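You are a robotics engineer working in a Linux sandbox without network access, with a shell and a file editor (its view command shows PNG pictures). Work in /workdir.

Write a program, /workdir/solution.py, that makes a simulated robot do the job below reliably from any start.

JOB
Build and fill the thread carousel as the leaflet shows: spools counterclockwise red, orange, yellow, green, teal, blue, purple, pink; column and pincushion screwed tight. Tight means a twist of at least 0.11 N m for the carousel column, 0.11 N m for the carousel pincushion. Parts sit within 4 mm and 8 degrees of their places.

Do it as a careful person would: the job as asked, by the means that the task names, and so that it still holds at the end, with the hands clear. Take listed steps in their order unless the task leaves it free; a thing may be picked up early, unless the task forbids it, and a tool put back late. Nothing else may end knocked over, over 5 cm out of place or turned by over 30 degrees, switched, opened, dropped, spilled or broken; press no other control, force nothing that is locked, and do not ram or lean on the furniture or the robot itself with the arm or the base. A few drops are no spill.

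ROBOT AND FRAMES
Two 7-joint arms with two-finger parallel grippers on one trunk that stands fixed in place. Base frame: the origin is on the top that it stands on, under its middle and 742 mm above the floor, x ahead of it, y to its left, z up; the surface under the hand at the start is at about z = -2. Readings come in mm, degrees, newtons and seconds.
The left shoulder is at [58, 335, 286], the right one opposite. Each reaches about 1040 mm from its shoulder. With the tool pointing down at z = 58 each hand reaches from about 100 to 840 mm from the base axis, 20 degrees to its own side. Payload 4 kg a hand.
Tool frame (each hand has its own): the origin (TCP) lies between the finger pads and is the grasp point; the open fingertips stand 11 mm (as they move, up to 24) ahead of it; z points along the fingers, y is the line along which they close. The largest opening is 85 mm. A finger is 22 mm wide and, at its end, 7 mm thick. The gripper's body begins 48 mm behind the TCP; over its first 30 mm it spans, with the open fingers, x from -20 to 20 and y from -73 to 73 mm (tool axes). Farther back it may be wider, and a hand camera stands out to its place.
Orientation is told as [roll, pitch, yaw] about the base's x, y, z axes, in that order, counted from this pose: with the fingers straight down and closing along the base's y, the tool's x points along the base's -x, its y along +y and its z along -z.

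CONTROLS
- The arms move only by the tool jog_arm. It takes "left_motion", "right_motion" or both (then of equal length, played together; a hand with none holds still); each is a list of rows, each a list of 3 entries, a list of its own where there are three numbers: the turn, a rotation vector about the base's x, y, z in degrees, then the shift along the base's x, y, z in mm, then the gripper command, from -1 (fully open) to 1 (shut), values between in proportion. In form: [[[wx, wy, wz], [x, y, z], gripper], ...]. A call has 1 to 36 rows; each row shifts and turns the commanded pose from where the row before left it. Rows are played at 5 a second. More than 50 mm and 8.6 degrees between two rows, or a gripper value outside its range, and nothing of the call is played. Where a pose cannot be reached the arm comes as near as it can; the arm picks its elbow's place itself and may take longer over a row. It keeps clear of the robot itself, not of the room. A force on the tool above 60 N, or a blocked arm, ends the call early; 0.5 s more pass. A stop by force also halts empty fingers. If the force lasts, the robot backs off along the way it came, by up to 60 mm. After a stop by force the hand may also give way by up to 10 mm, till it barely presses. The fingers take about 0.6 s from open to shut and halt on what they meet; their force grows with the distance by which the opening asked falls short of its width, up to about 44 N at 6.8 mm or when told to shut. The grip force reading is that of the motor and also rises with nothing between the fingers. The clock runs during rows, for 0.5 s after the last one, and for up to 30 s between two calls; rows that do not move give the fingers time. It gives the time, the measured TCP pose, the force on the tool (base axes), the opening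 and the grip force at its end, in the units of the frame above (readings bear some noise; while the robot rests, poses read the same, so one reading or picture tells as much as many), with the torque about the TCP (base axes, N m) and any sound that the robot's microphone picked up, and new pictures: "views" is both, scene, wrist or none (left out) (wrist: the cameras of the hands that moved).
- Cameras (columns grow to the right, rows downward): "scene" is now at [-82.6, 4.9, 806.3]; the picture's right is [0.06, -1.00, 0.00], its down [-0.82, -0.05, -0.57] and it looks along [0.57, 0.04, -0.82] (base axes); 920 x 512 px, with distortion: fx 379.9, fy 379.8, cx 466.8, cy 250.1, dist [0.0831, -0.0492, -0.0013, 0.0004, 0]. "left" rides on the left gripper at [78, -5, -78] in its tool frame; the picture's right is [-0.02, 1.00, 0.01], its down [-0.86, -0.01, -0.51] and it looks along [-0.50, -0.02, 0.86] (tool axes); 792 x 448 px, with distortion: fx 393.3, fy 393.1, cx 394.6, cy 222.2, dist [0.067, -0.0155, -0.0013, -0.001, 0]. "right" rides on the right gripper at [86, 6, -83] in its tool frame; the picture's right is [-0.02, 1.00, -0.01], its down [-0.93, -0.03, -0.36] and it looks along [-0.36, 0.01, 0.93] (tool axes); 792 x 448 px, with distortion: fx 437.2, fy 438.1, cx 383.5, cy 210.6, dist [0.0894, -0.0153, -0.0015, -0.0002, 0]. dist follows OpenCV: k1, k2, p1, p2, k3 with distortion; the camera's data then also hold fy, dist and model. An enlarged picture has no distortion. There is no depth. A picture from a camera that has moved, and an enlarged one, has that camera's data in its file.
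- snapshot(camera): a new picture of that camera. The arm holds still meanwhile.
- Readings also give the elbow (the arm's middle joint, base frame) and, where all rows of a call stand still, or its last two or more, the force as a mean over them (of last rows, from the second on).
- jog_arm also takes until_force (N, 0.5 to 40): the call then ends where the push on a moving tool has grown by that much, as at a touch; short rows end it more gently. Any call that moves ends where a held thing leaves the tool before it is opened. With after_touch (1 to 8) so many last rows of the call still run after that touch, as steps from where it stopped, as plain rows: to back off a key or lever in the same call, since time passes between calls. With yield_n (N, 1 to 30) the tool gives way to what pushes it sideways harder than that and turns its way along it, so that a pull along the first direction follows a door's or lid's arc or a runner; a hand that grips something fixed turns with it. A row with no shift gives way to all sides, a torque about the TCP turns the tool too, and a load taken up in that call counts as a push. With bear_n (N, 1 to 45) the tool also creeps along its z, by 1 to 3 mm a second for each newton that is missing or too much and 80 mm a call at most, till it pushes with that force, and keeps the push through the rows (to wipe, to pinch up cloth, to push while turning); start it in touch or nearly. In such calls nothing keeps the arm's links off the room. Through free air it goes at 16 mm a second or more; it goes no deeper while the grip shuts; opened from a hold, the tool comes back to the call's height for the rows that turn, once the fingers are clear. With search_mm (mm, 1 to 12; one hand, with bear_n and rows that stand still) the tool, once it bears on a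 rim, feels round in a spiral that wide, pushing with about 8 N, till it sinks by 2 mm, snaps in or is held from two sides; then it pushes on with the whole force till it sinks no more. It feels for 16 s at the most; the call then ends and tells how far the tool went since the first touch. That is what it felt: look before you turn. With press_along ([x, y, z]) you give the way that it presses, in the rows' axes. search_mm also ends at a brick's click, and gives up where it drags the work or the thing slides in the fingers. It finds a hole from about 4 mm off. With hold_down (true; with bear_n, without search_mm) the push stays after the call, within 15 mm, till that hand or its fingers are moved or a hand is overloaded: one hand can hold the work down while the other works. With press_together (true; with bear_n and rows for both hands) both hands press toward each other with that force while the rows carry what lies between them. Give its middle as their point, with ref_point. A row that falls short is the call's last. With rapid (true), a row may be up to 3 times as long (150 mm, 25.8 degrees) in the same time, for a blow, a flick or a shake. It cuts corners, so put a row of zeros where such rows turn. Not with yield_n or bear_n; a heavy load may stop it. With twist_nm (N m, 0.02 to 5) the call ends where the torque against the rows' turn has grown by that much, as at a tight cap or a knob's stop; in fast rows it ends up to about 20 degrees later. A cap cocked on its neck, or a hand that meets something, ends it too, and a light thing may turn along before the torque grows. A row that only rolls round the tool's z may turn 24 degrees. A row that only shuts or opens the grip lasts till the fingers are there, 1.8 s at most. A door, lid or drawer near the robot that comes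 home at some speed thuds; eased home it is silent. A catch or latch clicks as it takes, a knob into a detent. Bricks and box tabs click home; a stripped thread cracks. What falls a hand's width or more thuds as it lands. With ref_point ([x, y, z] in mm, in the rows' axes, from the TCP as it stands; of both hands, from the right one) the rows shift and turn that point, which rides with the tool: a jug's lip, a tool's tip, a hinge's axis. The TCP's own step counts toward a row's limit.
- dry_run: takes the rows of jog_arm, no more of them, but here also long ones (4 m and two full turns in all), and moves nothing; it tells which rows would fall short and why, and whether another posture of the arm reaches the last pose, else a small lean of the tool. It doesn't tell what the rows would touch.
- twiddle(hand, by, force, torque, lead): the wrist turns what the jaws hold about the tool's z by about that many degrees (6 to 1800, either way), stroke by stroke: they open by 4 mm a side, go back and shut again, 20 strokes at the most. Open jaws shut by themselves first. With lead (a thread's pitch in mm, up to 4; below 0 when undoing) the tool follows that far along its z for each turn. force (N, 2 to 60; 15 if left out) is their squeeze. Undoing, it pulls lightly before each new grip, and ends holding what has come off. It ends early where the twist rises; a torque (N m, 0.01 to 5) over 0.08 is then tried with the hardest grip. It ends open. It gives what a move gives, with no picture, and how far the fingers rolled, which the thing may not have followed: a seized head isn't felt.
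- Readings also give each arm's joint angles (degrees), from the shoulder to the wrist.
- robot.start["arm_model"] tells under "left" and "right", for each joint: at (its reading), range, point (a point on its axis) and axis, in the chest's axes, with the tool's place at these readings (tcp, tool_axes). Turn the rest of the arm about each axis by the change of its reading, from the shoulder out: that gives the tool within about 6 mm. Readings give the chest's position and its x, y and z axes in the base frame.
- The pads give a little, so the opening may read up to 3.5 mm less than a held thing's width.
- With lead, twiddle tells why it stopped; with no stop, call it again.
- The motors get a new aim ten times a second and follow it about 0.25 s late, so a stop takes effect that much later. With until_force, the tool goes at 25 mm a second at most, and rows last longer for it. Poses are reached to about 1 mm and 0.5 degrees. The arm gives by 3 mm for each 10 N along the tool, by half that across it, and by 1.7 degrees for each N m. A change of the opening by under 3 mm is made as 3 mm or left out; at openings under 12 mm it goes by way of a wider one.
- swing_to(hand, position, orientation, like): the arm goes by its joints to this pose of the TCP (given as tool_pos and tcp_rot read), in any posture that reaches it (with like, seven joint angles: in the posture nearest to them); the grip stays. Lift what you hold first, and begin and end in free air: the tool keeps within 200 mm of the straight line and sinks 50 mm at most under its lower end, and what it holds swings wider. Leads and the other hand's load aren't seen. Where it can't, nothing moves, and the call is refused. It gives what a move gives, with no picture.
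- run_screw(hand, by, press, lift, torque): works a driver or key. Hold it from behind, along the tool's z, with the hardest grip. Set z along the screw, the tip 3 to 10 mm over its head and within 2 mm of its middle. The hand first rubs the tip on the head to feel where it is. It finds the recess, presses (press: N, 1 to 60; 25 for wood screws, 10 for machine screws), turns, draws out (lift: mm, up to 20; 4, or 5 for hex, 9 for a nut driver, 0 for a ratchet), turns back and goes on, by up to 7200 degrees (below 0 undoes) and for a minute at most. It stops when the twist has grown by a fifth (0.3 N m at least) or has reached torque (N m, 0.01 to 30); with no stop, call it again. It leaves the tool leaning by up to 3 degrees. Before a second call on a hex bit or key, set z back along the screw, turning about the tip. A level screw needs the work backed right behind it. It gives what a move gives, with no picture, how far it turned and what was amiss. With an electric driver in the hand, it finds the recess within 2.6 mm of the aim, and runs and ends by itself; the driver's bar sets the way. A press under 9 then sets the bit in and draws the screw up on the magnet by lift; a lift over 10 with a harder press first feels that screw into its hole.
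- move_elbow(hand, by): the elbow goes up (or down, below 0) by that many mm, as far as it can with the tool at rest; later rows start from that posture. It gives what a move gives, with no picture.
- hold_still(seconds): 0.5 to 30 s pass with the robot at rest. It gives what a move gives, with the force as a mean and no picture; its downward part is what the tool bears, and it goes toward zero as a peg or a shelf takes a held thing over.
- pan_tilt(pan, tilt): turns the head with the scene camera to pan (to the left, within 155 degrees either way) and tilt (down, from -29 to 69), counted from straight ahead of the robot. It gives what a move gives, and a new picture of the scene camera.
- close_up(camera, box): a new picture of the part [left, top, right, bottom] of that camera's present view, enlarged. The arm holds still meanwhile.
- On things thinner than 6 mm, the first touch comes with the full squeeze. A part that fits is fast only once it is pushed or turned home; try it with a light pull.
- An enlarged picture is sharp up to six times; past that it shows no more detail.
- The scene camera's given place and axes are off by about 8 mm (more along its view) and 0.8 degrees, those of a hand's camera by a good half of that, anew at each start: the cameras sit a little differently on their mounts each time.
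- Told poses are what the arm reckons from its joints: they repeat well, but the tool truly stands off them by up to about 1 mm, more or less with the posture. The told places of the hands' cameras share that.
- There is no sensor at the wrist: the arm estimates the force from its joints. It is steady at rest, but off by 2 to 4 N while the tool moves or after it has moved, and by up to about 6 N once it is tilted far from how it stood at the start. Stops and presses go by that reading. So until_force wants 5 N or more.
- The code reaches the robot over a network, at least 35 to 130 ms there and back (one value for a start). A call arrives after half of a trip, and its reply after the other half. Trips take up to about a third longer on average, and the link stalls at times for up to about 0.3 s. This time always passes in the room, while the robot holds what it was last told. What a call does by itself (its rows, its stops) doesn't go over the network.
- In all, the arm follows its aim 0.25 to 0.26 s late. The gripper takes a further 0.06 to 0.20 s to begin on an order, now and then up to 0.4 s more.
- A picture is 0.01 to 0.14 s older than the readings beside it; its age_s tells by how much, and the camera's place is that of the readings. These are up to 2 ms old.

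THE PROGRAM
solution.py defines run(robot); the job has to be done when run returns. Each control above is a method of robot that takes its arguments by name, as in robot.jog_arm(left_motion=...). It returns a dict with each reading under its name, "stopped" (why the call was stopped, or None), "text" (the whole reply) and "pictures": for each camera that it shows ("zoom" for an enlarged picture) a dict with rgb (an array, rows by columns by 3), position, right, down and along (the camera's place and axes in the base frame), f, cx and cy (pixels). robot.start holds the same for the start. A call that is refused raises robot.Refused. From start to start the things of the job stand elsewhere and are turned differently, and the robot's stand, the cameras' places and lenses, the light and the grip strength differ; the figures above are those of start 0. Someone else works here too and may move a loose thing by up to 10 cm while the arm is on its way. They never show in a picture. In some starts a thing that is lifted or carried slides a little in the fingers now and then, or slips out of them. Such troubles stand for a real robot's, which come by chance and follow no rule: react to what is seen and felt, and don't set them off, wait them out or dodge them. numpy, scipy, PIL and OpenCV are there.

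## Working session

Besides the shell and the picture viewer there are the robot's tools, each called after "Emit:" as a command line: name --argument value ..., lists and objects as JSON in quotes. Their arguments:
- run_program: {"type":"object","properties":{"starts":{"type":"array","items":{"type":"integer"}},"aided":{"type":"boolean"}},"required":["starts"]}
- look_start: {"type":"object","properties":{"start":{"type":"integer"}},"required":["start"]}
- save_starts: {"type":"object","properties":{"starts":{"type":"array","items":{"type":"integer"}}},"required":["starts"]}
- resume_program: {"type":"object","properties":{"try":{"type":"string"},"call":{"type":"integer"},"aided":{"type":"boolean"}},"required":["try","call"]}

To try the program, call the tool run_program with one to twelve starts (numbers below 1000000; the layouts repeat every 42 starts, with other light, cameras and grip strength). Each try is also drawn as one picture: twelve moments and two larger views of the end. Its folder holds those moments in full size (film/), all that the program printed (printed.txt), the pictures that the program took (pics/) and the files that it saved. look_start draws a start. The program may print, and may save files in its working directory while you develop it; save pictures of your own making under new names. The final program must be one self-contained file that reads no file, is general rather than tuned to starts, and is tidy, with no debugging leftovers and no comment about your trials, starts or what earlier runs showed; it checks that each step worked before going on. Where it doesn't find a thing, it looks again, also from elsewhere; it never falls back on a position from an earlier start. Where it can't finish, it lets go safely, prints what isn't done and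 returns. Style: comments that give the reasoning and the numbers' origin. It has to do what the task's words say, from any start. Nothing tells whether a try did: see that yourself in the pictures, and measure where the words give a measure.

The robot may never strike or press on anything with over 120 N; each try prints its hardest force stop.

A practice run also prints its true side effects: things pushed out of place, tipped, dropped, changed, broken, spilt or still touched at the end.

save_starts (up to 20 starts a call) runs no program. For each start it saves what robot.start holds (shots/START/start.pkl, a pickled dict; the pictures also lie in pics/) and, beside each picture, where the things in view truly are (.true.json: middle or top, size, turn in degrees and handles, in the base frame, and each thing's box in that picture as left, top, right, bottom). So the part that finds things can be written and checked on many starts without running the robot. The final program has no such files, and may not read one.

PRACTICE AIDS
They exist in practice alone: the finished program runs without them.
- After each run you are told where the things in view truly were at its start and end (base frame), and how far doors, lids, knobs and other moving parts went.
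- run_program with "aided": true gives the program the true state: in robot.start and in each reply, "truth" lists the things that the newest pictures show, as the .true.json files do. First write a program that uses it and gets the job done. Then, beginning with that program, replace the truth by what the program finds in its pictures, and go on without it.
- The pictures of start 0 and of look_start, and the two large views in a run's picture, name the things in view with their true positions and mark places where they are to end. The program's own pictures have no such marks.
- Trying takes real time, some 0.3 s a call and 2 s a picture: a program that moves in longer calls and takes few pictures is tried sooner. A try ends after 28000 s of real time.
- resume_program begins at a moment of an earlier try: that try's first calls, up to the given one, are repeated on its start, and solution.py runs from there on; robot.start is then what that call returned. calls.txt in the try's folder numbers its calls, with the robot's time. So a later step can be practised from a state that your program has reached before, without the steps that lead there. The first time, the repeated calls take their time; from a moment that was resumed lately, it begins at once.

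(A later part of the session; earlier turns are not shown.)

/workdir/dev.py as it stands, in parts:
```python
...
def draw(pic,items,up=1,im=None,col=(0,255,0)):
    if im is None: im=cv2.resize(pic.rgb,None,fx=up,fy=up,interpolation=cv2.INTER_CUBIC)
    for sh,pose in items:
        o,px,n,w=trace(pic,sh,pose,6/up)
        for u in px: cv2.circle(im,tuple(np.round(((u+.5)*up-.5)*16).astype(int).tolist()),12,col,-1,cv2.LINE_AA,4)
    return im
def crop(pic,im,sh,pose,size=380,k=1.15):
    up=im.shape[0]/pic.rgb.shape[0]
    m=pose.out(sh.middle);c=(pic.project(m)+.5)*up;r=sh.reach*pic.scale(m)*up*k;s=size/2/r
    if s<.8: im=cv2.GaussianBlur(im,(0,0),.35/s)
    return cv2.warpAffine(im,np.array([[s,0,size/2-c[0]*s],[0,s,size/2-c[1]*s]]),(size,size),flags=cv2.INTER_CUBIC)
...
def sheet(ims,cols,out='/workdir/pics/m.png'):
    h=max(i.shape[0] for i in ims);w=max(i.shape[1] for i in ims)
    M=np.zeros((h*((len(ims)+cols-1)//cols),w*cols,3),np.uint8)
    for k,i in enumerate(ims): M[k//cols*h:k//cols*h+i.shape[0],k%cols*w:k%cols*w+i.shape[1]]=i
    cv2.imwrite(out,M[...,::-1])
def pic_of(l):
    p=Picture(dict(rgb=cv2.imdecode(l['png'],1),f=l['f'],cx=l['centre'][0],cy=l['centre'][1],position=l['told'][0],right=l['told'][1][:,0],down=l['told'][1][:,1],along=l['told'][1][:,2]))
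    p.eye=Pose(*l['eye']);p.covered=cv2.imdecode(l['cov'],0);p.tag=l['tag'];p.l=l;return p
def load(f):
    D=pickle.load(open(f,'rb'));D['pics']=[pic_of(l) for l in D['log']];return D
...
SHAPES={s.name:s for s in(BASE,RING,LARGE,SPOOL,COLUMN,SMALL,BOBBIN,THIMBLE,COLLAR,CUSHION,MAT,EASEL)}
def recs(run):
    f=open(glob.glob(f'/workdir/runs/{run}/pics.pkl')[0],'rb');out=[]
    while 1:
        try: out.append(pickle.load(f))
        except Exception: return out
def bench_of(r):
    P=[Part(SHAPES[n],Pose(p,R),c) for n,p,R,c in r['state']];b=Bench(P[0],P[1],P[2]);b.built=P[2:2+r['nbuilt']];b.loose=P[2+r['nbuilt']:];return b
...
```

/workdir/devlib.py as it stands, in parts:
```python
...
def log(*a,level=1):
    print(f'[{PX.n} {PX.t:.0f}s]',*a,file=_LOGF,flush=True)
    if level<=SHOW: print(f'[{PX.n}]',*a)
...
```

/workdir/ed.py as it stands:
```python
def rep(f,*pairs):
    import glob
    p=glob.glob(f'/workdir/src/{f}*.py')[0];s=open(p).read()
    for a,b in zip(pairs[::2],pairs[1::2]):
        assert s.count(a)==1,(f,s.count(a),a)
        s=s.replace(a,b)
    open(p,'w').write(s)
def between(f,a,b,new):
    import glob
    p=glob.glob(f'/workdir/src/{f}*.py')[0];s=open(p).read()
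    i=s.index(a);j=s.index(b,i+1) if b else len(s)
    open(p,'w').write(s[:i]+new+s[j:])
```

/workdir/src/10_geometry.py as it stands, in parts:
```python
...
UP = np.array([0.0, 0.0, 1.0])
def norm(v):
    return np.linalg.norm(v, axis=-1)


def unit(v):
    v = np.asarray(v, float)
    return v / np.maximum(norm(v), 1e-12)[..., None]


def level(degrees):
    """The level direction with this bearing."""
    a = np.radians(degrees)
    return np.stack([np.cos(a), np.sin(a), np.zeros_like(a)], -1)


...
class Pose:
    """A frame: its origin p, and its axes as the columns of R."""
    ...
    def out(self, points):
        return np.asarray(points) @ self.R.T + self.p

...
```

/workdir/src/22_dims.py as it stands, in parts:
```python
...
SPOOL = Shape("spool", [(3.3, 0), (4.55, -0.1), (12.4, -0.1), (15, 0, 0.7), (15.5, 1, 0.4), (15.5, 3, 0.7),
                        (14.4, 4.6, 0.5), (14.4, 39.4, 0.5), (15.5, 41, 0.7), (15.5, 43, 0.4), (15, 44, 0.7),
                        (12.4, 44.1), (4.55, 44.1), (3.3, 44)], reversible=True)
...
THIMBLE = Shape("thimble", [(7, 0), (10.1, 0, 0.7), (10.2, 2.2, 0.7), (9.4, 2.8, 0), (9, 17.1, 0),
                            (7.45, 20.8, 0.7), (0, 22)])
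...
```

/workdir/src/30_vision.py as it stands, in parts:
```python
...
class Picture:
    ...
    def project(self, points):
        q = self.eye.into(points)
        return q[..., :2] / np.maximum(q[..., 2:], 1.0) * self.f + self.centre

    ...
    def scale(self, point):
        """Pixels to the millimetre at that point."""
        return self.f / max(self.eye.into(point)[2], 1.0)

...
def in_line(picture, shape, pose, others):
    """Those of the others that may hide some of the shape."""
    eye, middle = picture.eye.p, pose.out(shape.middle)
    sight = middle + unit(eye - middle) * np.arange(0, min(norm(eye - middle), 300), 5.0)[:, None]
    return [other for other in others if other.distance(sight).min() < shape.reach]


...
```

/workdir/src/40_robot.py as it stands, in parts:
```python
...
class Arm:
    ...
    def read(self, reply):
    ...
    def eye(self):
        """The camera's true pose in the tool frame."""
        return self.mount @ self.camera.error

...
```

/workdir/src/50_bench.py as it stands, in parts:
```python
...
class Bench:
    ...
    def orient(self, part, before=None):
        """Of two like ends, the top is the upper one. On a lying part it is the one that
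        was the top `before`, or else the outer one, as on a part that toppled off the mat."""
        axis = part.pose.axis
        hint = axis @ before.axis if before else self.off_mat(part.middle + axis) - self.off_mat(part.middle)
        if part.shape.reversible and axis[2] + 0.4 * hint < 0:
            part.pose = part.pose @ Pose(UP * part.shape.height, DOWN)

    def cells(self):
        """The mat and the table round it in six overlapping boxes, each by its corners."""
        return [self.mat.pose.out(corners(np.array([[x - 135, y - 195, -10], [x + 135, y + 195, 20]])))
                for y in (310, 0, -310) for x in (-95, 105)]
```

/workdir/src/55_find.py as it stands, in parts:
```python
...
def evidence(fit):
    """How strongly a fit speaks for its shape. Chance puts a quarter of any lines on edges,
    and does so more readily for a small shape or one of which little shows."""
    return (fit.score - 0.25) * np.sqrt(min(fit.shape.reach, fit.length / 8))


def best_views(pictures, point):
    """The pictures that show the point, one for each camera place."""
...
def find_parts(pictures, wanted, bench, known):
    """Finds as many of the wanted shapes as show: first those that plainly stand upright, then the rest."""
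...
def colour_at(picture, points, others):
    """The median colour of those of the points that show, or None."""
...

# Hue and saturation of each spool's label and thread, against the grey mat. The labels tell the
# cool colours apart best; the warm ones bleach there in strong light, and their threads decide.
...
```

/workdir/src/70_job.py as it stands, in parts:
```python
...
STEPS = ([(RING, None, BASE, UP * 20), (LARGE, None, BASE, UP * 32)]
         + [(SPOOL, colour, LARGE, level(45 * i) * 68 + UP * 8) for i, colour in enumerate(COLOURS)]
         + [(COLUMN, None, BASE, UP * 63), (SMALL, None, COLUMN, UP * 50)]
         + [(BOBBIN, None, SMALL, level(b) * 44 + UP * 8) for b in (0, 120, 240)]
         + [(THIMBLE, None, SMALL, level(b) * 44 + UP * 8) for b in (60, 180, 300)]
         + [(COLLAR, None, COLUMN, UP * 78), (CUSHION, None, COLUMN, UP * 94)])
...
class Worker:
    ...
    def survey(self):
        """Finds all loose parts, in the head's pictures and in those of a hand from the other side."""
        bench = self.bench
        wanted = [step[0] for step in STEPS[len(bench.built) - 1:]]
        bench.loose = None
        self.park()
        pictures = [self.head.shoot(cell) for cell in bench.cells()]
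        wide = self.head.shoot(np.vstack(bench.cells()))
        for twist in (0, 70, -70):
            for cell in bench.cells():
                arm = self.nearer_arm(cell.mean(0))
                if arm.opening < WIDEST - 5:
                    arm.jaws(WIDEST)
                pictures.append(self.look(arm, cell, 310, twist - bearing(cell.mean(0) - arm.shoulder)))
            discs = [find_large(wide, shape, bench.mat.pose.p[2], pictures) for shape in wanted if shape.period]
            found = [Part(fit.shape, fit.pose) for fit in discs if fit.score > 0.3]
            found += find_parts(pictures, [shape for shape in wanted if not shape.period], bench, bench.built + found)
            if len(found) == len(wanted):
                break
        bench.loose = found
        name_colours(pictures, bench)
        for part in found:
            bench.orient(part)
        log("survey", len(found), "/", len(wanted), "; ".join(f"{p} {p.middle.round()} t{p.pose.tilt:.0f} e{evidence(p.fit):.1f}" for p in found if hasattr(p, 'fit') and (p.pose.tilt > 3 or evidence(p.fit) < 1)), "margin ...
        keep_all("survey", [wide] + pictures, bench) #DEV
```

View /workdir/pics/m.png

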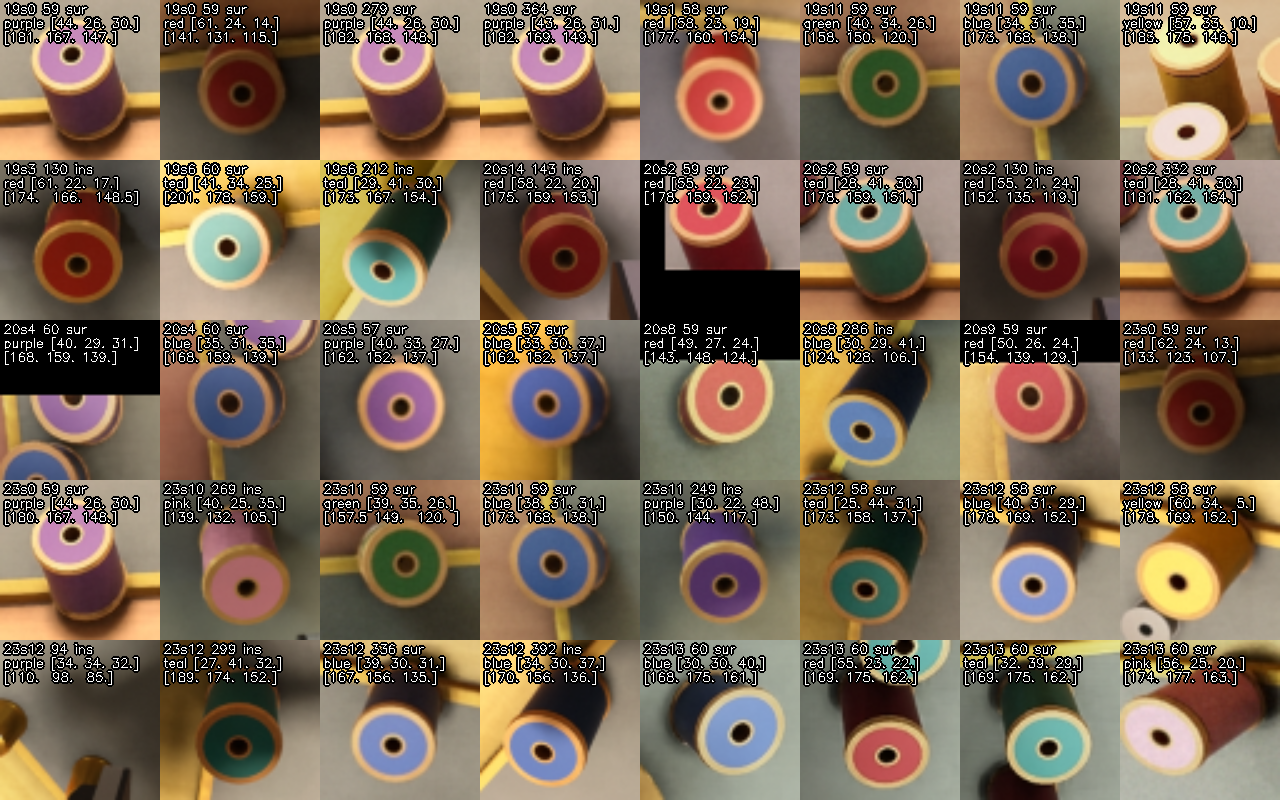

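```bash
cd /workdir; cat > e1.py <<'EOF'
from ed import *
between('55','# Hue and saturation of each spool',None,'''# The shares of red, green and blue in each spool's label and thread, against the grey mat.
COLOURS = {"red": [(55, 22, 23), (67, 17, 16)], "orange": [(46, 33, 21), (62, 27, 11)],
           "yellow": [(39, 37, 24), (50, 39, 11)], "green": [(29, 41, 30), (29, 45, 26)],
           "teal": [(21, 39, 40), (20, 41, 39)], "blue": [(24, 30, 46), (23, 29, 48)],
           "purple": [(34, 24, 42), (36, 22, 42)], "pink": [(35, 31, 34), (45, 27, 28)]}


def tints(pictures, spool, bench):
    """These shares as seen on a spool, averaged over the views; nan for a surface that does not show well."""
    around = level(np.arange(0, 360, 10))
    label = np.vstack([np.c_[around * r + UP * 44.3, 0 * around + UP] for r in (7.5, 9.5)])
    thread = np.vstack([np.c_[around * 14.6 + UP * z, around] for z in range(10, 35, 3)])
    mat = bench.mat.pose.out([(x, y, 0) for x in range(-130, 131, 10) for y in range(-360, 361, 10)])
    shares = [], []
    for picture in best_views(pictures, spool.middle):
        grey = colour_at(picture, mat, [part for part in bench.parts if part.shape.radius > 30])
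        for surface, found in zip((label, thread), shares):
            points, normals = spool.pose.out(surface[:, :3]), surface[:, 3:] @ spool.pose.R.T
            facing = (unit(picture.eye.p - points) * normals).sum(1) > 0.2
            colour = colour_at(picture, points[facing], in_line(picture, SPOOL, spool.pose, bench.parts))
            if colour is not None and grey is not None:
                found.append(100 * colour / grey / (colour / grey).sum())
    return np.array([np.mean(found, 0) if found else np.full(3, np.nan) for found in shares])


def name_colours(pictures, bench):
    """Shares out the colours that are not yet on the carousel among the loose spools."""
    spools = [part for part in bench.loose if part.shape is SPOOL]
    names = [name for name in COLOURS if name not in [part.colour for part in bench.built]]
    cost = np.zeros((len(spools), len(names)))
    for row, spool in zip(cost, spools):
        # What faces up is lit like the mat; what faces sideways takes on the table's colour.
        weights = (1.0, 0.4) if spool.pose.tilt < 45 else (0.0, 1.0)
        row += np.nansum(norm(tints(pictures, spool, bench) - [COLOURS[name] for name in names]) * weights, 1)
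    for i, j in zip(*linear_sum_assignment(cost)):
        spools[i].colour = names[j]
        spools[i].margin, spools[i].cost = np.delete(cost[i], j).min(initial=99) - cost[i, j], dict(zip(names, cost[i])) #DEV
''')
rep('70','''        name_colours(pictures, bench)
        for part in found:
            bench.orient(part)
''','''        for part in found:
            bench.orient(part)
        name_colours(pictures, bench)
''')
EOF
python3 e1.py; cat > t20.py <<'EOF'
exec(open('dev.py').read())
names=list(COLOURS);ms=[];pm=[]
for d in sorted(glob.glob('runs/019*')+glob.glob('runs/020*')+glob.glob('runs/023*')):
    R=recs(d[5:]);last=None
    for r in R:
        if r['tag']!='survey': continue
        b=bench_of(r);T=[t for t in r['truth'] if 'spool' in t['name']]
        S=[p for p in b.loose if p.shape is SPOOL]
        if len(T)!=8 or not S: continue
        for p in b.built:
            if p.colour: p.colour=None
        P=[pic_of(l) for l in r['pics'][1:]]
        name_colours(P,b)
        for p in S: p.true=names[np.argmin([norm(np.array(t['centre'])-p.middle) for t in T])]
        for p in S: ms.append((round(float(min(v for k,v in p.cost.items() if k!=p.true)-p.cost[p.true]),1),d[5:],r['n'],p.true,int(p.pose.tilt)))
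        for p,q in itertools.combinations(S,2): pm.append((round(float(p.cost[q.true]+q.cost[p.true]-p.cost[p.true]-q.cost[q.true]),1),d[5:],r['n'],p.true,q.true))
print(len(ms));print(*sorted(ms)[:8],sep='\n');print(*[m for m in sorted(ms) if m[4]>30][:5],sep='\n');print(*sorted(pm)[:6],sep='\n')
EOF
timeout 500 python3 t20.py
```

```text
340
(0.6, '019_start0', 279, 'purple', 0)
(0.8, '023_start15', 58, 'yellow', 0)
(1.0, '019_start0', 59, 'purple', 0)
(1.0, '019_start0', 364, 'purple', 0)
(1.1, '019_start0', 311, 'purple', 0)
(1.1, '023_start0', 59, 'purple', 0)
(1.1, '023_start13', 131, 'yellow', 0)
(1.3, '019_start0', 397, 'purple', 0)
(6.4, '023_start10', 58, 'teal', 89)
(7.2, '020_start8', 59, 'teal', 90)
(9.5, '020_start5', 57, 'green', 89)
(9.5, '023_start12', 336, 'teal', 90)
(9.8, '023_start11', 286, 'purple', 89)
(9.8, '023_start13', 131, 'orange', 'yellow')
(10.5, '023_start13', 60, 'orange', 'yellow')
(12.2, '023_start11', 59, 'orange', 'yellow')
(12.4, '019_start11', 59, 'orange', 'yellow')
(13.2, '023_start3', 190, 'red', 'orange')
(13.4, '023_start6', 60, 'orange', 'yellow')
```

```bash
cd /workdir; for s in 15 18; do grep -nE "TROUBLE|survey|inspect thimble" runs/023_start$s/log.txt | cut -c1-200 | head -24; done; grep -h "inspect" runs/0{19,20,23}_*/log.txt | sed -E 's/.*inspect (.*) ([0-9.]+) moved.*/\2 \1/' | sort -n | head -40 | tr '\n' ';'
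```

```text
12:[58 111s] survey 20 / 20 green spool [642. 158.   6.] t91 e1.5; thimble [711. 413.   2.] t90 e1.0; bobbin [569. 195.   8.] t0 e0.9; thimble [705. 372.   2.] t89 e0.8; bobbin [508. 143.   8.] t0 e0.
105:[250 482s] TROUBLE the fingers met something on the way to the blue spool
108:[275 513s] survey 13 / 13 thimble [710. 413.   2.] t90 e1.1; bobbin [569. 195.   8.] t0 e0.9; bobbin [ 525. -149.    8.] t0 e0.6 margin (np.float64(0.24), 'pink')
199:[449 934s] inspect thimble 0.48 moved [-0.3 -0.6 -0. ] tilt 0
209:[468 962s] inspect thimble 0.43 moved [-0.  -0.7  0. ] tilt 0
213:[475 974s] TROUBLE the thimble slipped out of the fingers
220:[505 1018s] survey 4 / 4 thimble [710. 413.   2.] t90 e1.0; thimble [330. 106.  10.] t90 e0.9 margin 0
222:[510 1042s] inspect thimble 0.27 moved [ 9.9 18.3  2.3] tilt 79
223:[510 1042s] TROUBLE the thimble is not where it was
226:[533 1072s] survey 4 / 4 thimble [709. 413.   2.] t90 e1.0; thimble [330. 106.  10.] t90 e0.9 margin 0
228:[538 1096s] inspect thimble 0.26 moved [-2.2 12.6 -0.4] tilt 79
229:[538 1096s] TROUBLE the thimble is not where it was
232:[561 1125s] survey 4 / 4 thimble [710. 413.   2.] t90 e1.0; thimble [329. 106.  11.] t90 e0.9 margin 0
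234:[566 1149s] inspect thimble 0.28 moved [ 6.3 15.7 -0.3] tilt 79
235:[566 1149s] TROUBLE the thimble is not where it was
238:[589 1179s] survey 4 / 4 thimble [329. 106.  11.] t90 e1.0; thimble [710. 413.   2.] t90 e1.0 margin 0
240:[594 1203s] inspect thimble 0.29 moved [ 4.4 15.5 -0.6] tilt 79
241:[594 1203s] TROUBLE the thimble is not where it was
244:[617 1233s] survey 4 / 4 thimble [330. 106.  10.] t89 e1.1; thimble [709. 412.   2.] t90 e1.1 margin 0
246:[622 1256s] inspect thimble 0.00 moved [2.2 3.3 0.8] tilt 8
247:[622 1256s] TROUBLE the thimble is not where it was
250:[646 1287s] survey 4 / 4 thimble [711. 413.   2.] t90 e1.0; thimble [329. 106.  11.] t90 e1.0 margin 0
252:[651 1311s] inspect thimble 0.28 moved [ 0.4 14.3 -0.7] tilt 79
253:[651 1311s] TROUBLE the thimble is not where it was
12:[58 104s] survey 20 / 20 pincushion [ 645. -159.   21.] t22 e1.2; blue spool [662. -49.   8.] t89 e1.8; green spool [654. 222.   9.] t90 e1.8; thimble [724. 287.   4.] t90 e1.1; bobbin [ 630. -232.
196:[429 872s] inspect thimble 0.42 moved [-0.5 -0.3 -0. ] tilt 0
206:[448 897s] inspect thimble 0.39 moved [-0.6 -0.2 -0. ] tilt 0
207:[448 897s] TROUBLE the thimble is not where it was
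210:[473 929s] survey 4 / 4 pincushion [ 645. -159.   21.] t22 e1.3; thimble [725. 288.   4.] t90 e1.2 margin 0
212:[475 945s] inspect thimble 0.39 moved [-0.4  0.  -0. ] tilt 0
213:[475 945s] TROUBLE the thimble is not where it was
216:[498 974s] survey 4 / 4 pincushion [ 645. -159.   21.] t22 e1.3; thimble [724. 287.   4.] t90 e1.1 margin 0
218:[500 990s] inspect thimble 0.38 moved [-0.7 -0.2 -0. ] tilt 0
219:[500 990s] TROUBLE the thimble is not where it was
222:[523 1019s] survey 4 / 4 pincushion [ 645. -159.   21.] t22 e1.3; thimble [723. 287.   4.] t90 e1.0 margin 0
224:[525 1034s] inspect thimble 0.41 moved [-0.7 -0.4 -0. ] tilt 0
234:[547 1067s] inspect thimble 0.00 moved [ -3.6 -27.6   0.7] tilt 2
235:[547 1067s] TROUBLE the thimble is not where it was
238:[571 1096s] survey 3 / 3 pincushion [ 645. -159.   21.] t22 e1.3; thimble [726. 288.   4.] t90 e1.2 margin 0
240:[576 1118s] inspect thimble 0.00 moved [ 6.4 12.9  0.9] tilt 2
241:[576 1118s] TROUBLE the thimble is not where it was
244:[600 1148s] survey 3 / 3 pincushion [ 645. -159.   21.] t22 e1.3; thimble [725. 287.   4.] t90 e1.2 margin 0
246:[605 1169s] inspect thimble 0.00 moved [ 7.6 11.   1.1] tilt 3
247:[605 1169s] TROUBLE the thimble is not where it was
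250:[628 1196s] survey 3 / 3 pincushion [ 645. -159.   20.] t24 e1.3; thimble [725. 287.   4.] t90 e1.1 margin 0
252:[633 1218s] inspect thimble 0.22 moved [ 7.2 11.8  0.1] tilt 90
253:[633 1218s] TROUBLE the thimble is not where it was
256:[656 1245s] survey 3 / 3 pincushion [ 645. -159.   21.] t22 e1.3; thimble [724. 287.   4.] t90 e1.0 margin 0
0.00 purple spool;0.00 red spool;0.00 thimble;0.00 thimble;0.00 thimble;0.00 thimble;0.00 thimble;0.00 thimble;0.00 thimble;0.00 thimble;0.00 thimble;0.17 thimble;0.22 thimble;0.26 thimble;0.26 thimble;0.27 thimble;0.28 thimble;0.28 thimble;0.29 thimble;0.38 thimble;0.39 thimble;0.39 thimble;0.40 small turntable;0.41 thimble;0.42 thimble;0.42 thimble;0.43 column;0.43 thimble;0.43 thimble;0.44 column;0.44 pincushion;0.44 pincushion;0.44 small turntable;0.44 small turntable;0.44 small turntable;0.44 small turntable;0.45 column;0.45 column;0.45 small turntable;0.45 small turntable;
```

```bash
cd /workdir; cat > t21.py <<'EOF'
exec(open('dev.py').read())
ims=[]
for run,ns in (('023_start18',(448,475)),('023_start15',(468,))):
  for r in recs(run):
    if r['n'] in ns and 'inspect' in r['tag']:
        p=pic_of(r['pics'][0]);po=Pose(*r['fit'][1:])
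        g=(np.clip((p.rgb/255.)**.6,0,1)*255).astype(np.uint8)
        ims+= [crop(p,p.rgb,THIMBLE,po,300,1.4),crop(p,draw(p,[(THIMBLE,po)],4,cv2.resize(g,None,fx=4,fy=4)),THIMBLE,po,300,1.4)]
        print(p.scale(po.p),p.rgb.shape)
sheet(ims,4)
EOF
python3 t21.py
```

```text
3.6913049101714734 (447, 792, 3)
3.6968043724076827 (447, 792, 3)
3.7604168948887904 (447, 792, 3)
```

View /workdir/pics/m.png

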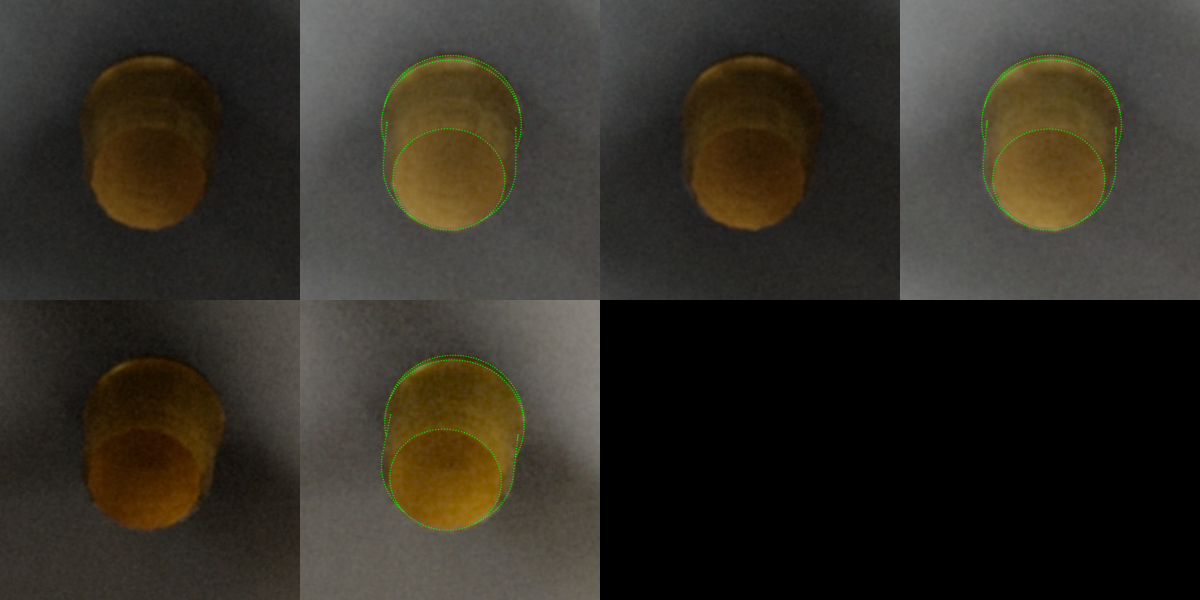

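```bash
cd /workdir; cat > t22.py <<'EOF'
# collect distinct surveys into data/surveys/*.pkl
exec(open('dev.py').read())
import os
os.makedirs('data/surveys',exist_ok=True)
for d in sorted(sum([glob.glob(f'runs/{a}*') for a in sys.argv[1:]],[])):
    seen=set()
    for r in recs(d[5:]):
        if r['tag']=='survey':
            b=bench_of(r);key=(len(b.built),len(b.loose))
            if key in seen: continue
            seen.add(key);pickle.dump(r,open(f'data/surveys/{d[5:]}_{r["n"]}.pkl','wb'))
EOF
python3 t22.py 019 020 023; ls data/surveys | wc -l
cat > t23.py <<'EOF'
# rerun find_parts on recorded surveys, compare with truth / the recorded state
exec(open('dev.py').read())
import os,multiprocessing as mp
cv2.setNumThreads(1)
def one(f):
    r=pickle.load(open(f,'rb'));b=bench_of(r);P=[pic_of(l) for l in r['pics'][1:]]
    t=time.time()
    wanted=[s[0] for s in STEPS[len(b.built)-1:] if not s[0].period]
    discs=[p for p in b.loose if p.shape.period];old=b.loose
    found=find_parts(P,wanted,b,b.built+discs)
    out=[]
    for p in found:
        key=p.shape.name.split()[-1]
        dt=min([norm(np.array(x['centre'])-p.middle) for x in r['truth'] if key in x['name']],default=99)
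        do=min([norm(q.middle-p.middle) for q in old if q.shape is p.shape],default=99)
        out.append((p.shape.name,p.middle,p.pose.tilt,evidence(p.fit),p.fit.score,dt,do,len(best_views(P,p.middle))))
    return os.path.basename(f)[:-4],len(wanted),out,time.time()-t
if __name__=='__main__':
    fs=sorted(sum([glob.glob(f'data/surveys/{a}.pkl') for a in sys.argv[2:]],[]))
    res=[]
    with mp.Pool(2) as pool:
        for name,n,out,t in pool.imap(one,fs):
            res.append((name,n,out))
            odd=[f'{o[0][:5]}{o[1].round()} t{o[2]:.0f} e{o[3]:.2f} dt{o[5]:.0f} do{o[6]:.0f} v{o[7]}' for o in out if o[3]<.75 or o[6]>4 or o[7]<2 or o[5]>4 and o[2]>30]
            if odd or len(out)!=n: print(name,len(out),'/',n,f'{t:.0f}s',*odd,flush=True)
    pickle.dump(res,open(f'data/{sys.argv[1]}.pkl','wb'))
    for s in SHAPES:
        e=[o[3] for _,_,out in res for o in out if o[0]==s]
        if e: print(s,len(e),np.percentile(e,[0,5,25,50]))
EOF
OMP_NUM_THREADS=1 OPENBLAS_NUM_THREADS=1 timeout 570 python3 t23.py sv_a '*'
```

```text
51
019_start0_279 12 / 12 16s spool[310. 160.  31.] t0 e2.36 dt1 do0 v1 colla[ 637. -365.   11.] t30 e1.09 dt99 do0 v2
019_start0_364 11 / 11 14s spool[310. 160.  31.] t0 e2.36 dt1 do0 v1
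019_start0_59 18 / 18 24s spool[310. 160.  31.] t0 e2.34 dt1 do0 v1 colla[ 637. -365.   11.] t30 e1.14 dt99 do0 v2
019_start11_424 6 / 6 7s colla[ 688. -163.    3.] t31 e1.21 dt99 do0 v3
019_start11_59 18 / 18 14s colla[ 687. -163.    4.] t31 e1.24 dt99 do0 v3
019_start3_279 11 / 11 10s bobbi[345. -12.   8.] t42 e0.74 dt2 do0 v3
019_start3_351 9 / 9 10s bobbi[345. -12.   8.] t41 e0.70 dt2 do0 v3
020_start14_59 18 / 18 15s colla[ 712. -312.    6.] t33 e1.07 dt99 do0 v2 bobbi[675.  88.   3.] t98 e0.54 dt2 do0 v2
020_start2_332 14 / 14 14s colla[ 656. -193.    8.] t91 e0.83 dt99 do0 v2
020_start2_59 18 / 18 15s colla[ 657. -193.    8.] t91 e0.87 dt99 do0 v2
020_start4_60 18 / 18 17s thimb[311. 101.   3.] t86 e0.87 dt60 do0 v3
020_start5_57 18 / 18 22s thimb[643. 390.   0.] t88 e0.64 dt1 do0 v2
020_start8_59 18 / 18 25s bobbi[330.  57.   9.] t44 e0.71 dt1 do0 v3
023_start0_428 6 / 6 11s colla[ 637. -365.   11.] t30 e1.08 dt99 do0 v2
023_start0_59 18 / 18 27s spool[314. 162.  21.] t0 e2.35 dt10 do11 v2 colla[ 637. -365.   11.] t31 e1.11 dt99 do0 v2
023_start10_58 18 / 18 17s colla[639. -81.   6.] t34 e1.02 dt99 do0 v3
023_start11_286 11 / 11 18s colla[ 688. -163.    3.] t31 e1.25 dt99 do0 v3
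023_start11_59 18 / 18 17s colla[ 688. -163.    3.] t31 e1.24 dt99 do0 v3
023_start13_131 17 / 17 16s bobbi[371. 331.   0.] t0 e1.03 dt481 do481 v3
023_start13_60 18 / 18 17s bobbi[371. 331.   0.] t0 e0.96 dt481 do481 v3
023_start15_275 12 / 12 27s thimb[710. 413.   2.] t90 e1.07 dt368 do0 v1 bobbi[ 525. -149.    8.] t0 e0.60 dt1 do0 v3
023_start15_505 4 / 4 12s thimb[710. 413.   2.] t90 e1.00 dt437 do0 v1
023_start15_58 18 / 18 40s thimb[711. 413.   2.] t90 e0.97 dt369 do0 v1 thimb[705. 372.   2.] t89 e0.84 dt347 do0 v1 bobbi[508. 143.   8.] t0 e0.72 dt1 do0 v3 bobbi[ 525. -149.    8.] t0 e0.57 dt1 do0 v3
023_start18_473 4 / 4 10s thimb[725. 288.   4.] t90 e1.18 dt282 do0 v1
023_start18_571 3 / 3 10s thimb[726. 288.   4.] t90 e1.22 dt282 do0 v1
023_start18_58 18 / 18 29s thimb[724. 287.   4.] t90 e1.15 dt302 do0 v1
023_start19_430 7 / 7 10s bobbi[363. -73.  10.] t36 e0.84 dt211 do0 v3
023_start19_59 18 / 18 27s bobbi[363. -74.   9.] t32 e0.58 dt255 do1 v3
023_start3_139 17 / 18 57s
bearing ring 26 [1.29 1.34 1.5  1.66]
spool 264 [1.16 1.46 1.82 2.07]
column 42 [1.53 1.73 1.79 1.89]
bobbin 133 [0.54 0.74 0.93 1.04]
thimble 145 [0.64 1.   1.17 1.29]
collar 51 [0.83 1.01 1.1  1.26]
pincushion 51 [1.19 1.23 1.33 1.44]
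```

```bash
cd /workdir; cat > t24.py <<'EOF'
exec(open('dev.py').read())
import re
for d in sorted(sum([glob.glob(f'runs/{a}*') for a in sys.argv[1:]],[])):
    L=[l for l in open(d+'/log.txt') if 'slipped' in l]
    if not L: continue
    R=recs(d[5:])
    for l in L:
        n=int(l[1:].split()[0])
        pk=[r for r in R if r['n']<n and r['tag'].startswith('pick')][-1]
        sv=[r for r in R if r['n']>n and r['tag']=='survey']
        b0=bench_of(pk);c=b0.built[0].pose.p
        new=[p for p in bench_of(sv[0]).loose if min(norm(p.middle-q.middle) for q in b0.loose)>4] if sv else []
        print(d[5:],n,n-pk['n'],pk['tag'][5:],'from',(pk['fit'][1]-c).round(),'to',[(str(p),(p.middle-c).round().tolist(),round(p.pose.tilt)) for p in new])
EOF
python3 t24.py 017 018 019 020 023; grep -h -B3 slipped runs/02*/log.txt | grep '!' | cut -c1-200
```

```text
019_start3 251 4 purple spool from [ 75. 374.  -2.] to [('purple spool', [70.0, 349.0, 21.0], 0)]
020_start4 507 4 thimble from [ 102. -405.    0.] to [('thimble', [254.0, 313.0, 5.0], 45)]
023_start11 256 4 purple spool from [ 24. 294.  -1.] to [('pink spool', [27.0, 107.0, 13.0], 90)]
023_start12 306 4 teal spool from [127. 369.  -1.] to [('teal spool', [27.0, 156.0, 15.0], 90)]
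023_start15 475 4 thimble from [-52. 190.   0.] to [('thimble', [-105.0, 52.0, 9.0], 90)]
023_start19 400 4 bobbin from [ 175. -245.   -0.] to [('bobbin', [142.0, -194.0, 5.0], 0)]
023_start3 82 4 bearing ring from [  62. -334.    0.] to []
[507 983s]    ! jog_arm heard: thud stopped in row 18 (right hand): the held thing left the tool; the commanded pose is now the measured one
[256 437s]    ! jog_arm heard: thud stopped in row 12 (left hand): the held thing left the tool; the commanded pose is now the measured one
[306 544s]    ! jog_arm stopped in row 16 (left hand): the held thing left the tool; the commanded pose is now the measured one
[475 974s]    ! jog_arm heard: thud stopped in row 10 (left hand): the held thing left the tool; the commanded pose is now the measured one
[400 796s]    ! jog_arm heard: thud stopped in row 11 (right hand): the held thing left the tool; the commanded pose is now the measured one
[82 177s]    ! jog_arm stopped in row 14 (right hand): the held thing left the tool; the commanded pose is now the measured one
```

```bash
cd /workdir; cat > t25.py <<'EOF'
exec(open('dev.py').read())
ims=[]
for f in ('023_start15_58','023_start3_139','020_start4_60','023_start18_58'):
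    r=pickle.load(open(f'data/surveys/{f}.pkl','rb'));b=bench_of(r);p=pic_of(r['pics'][0]);im=p.rgb.copy()
    for c in b.cells():
        cv2.polylines(im,[cv2.convexHull(p.project(c).astype(np.int32))],True,(0,255,0),1)
    ims.append(cv2.resize(im,None,fx=.7,fy=.7,interpolation=cv2.INTER_AREA))
sheet(ims,2)
EOF
python3 t25.py
```

```text
(no output)
```

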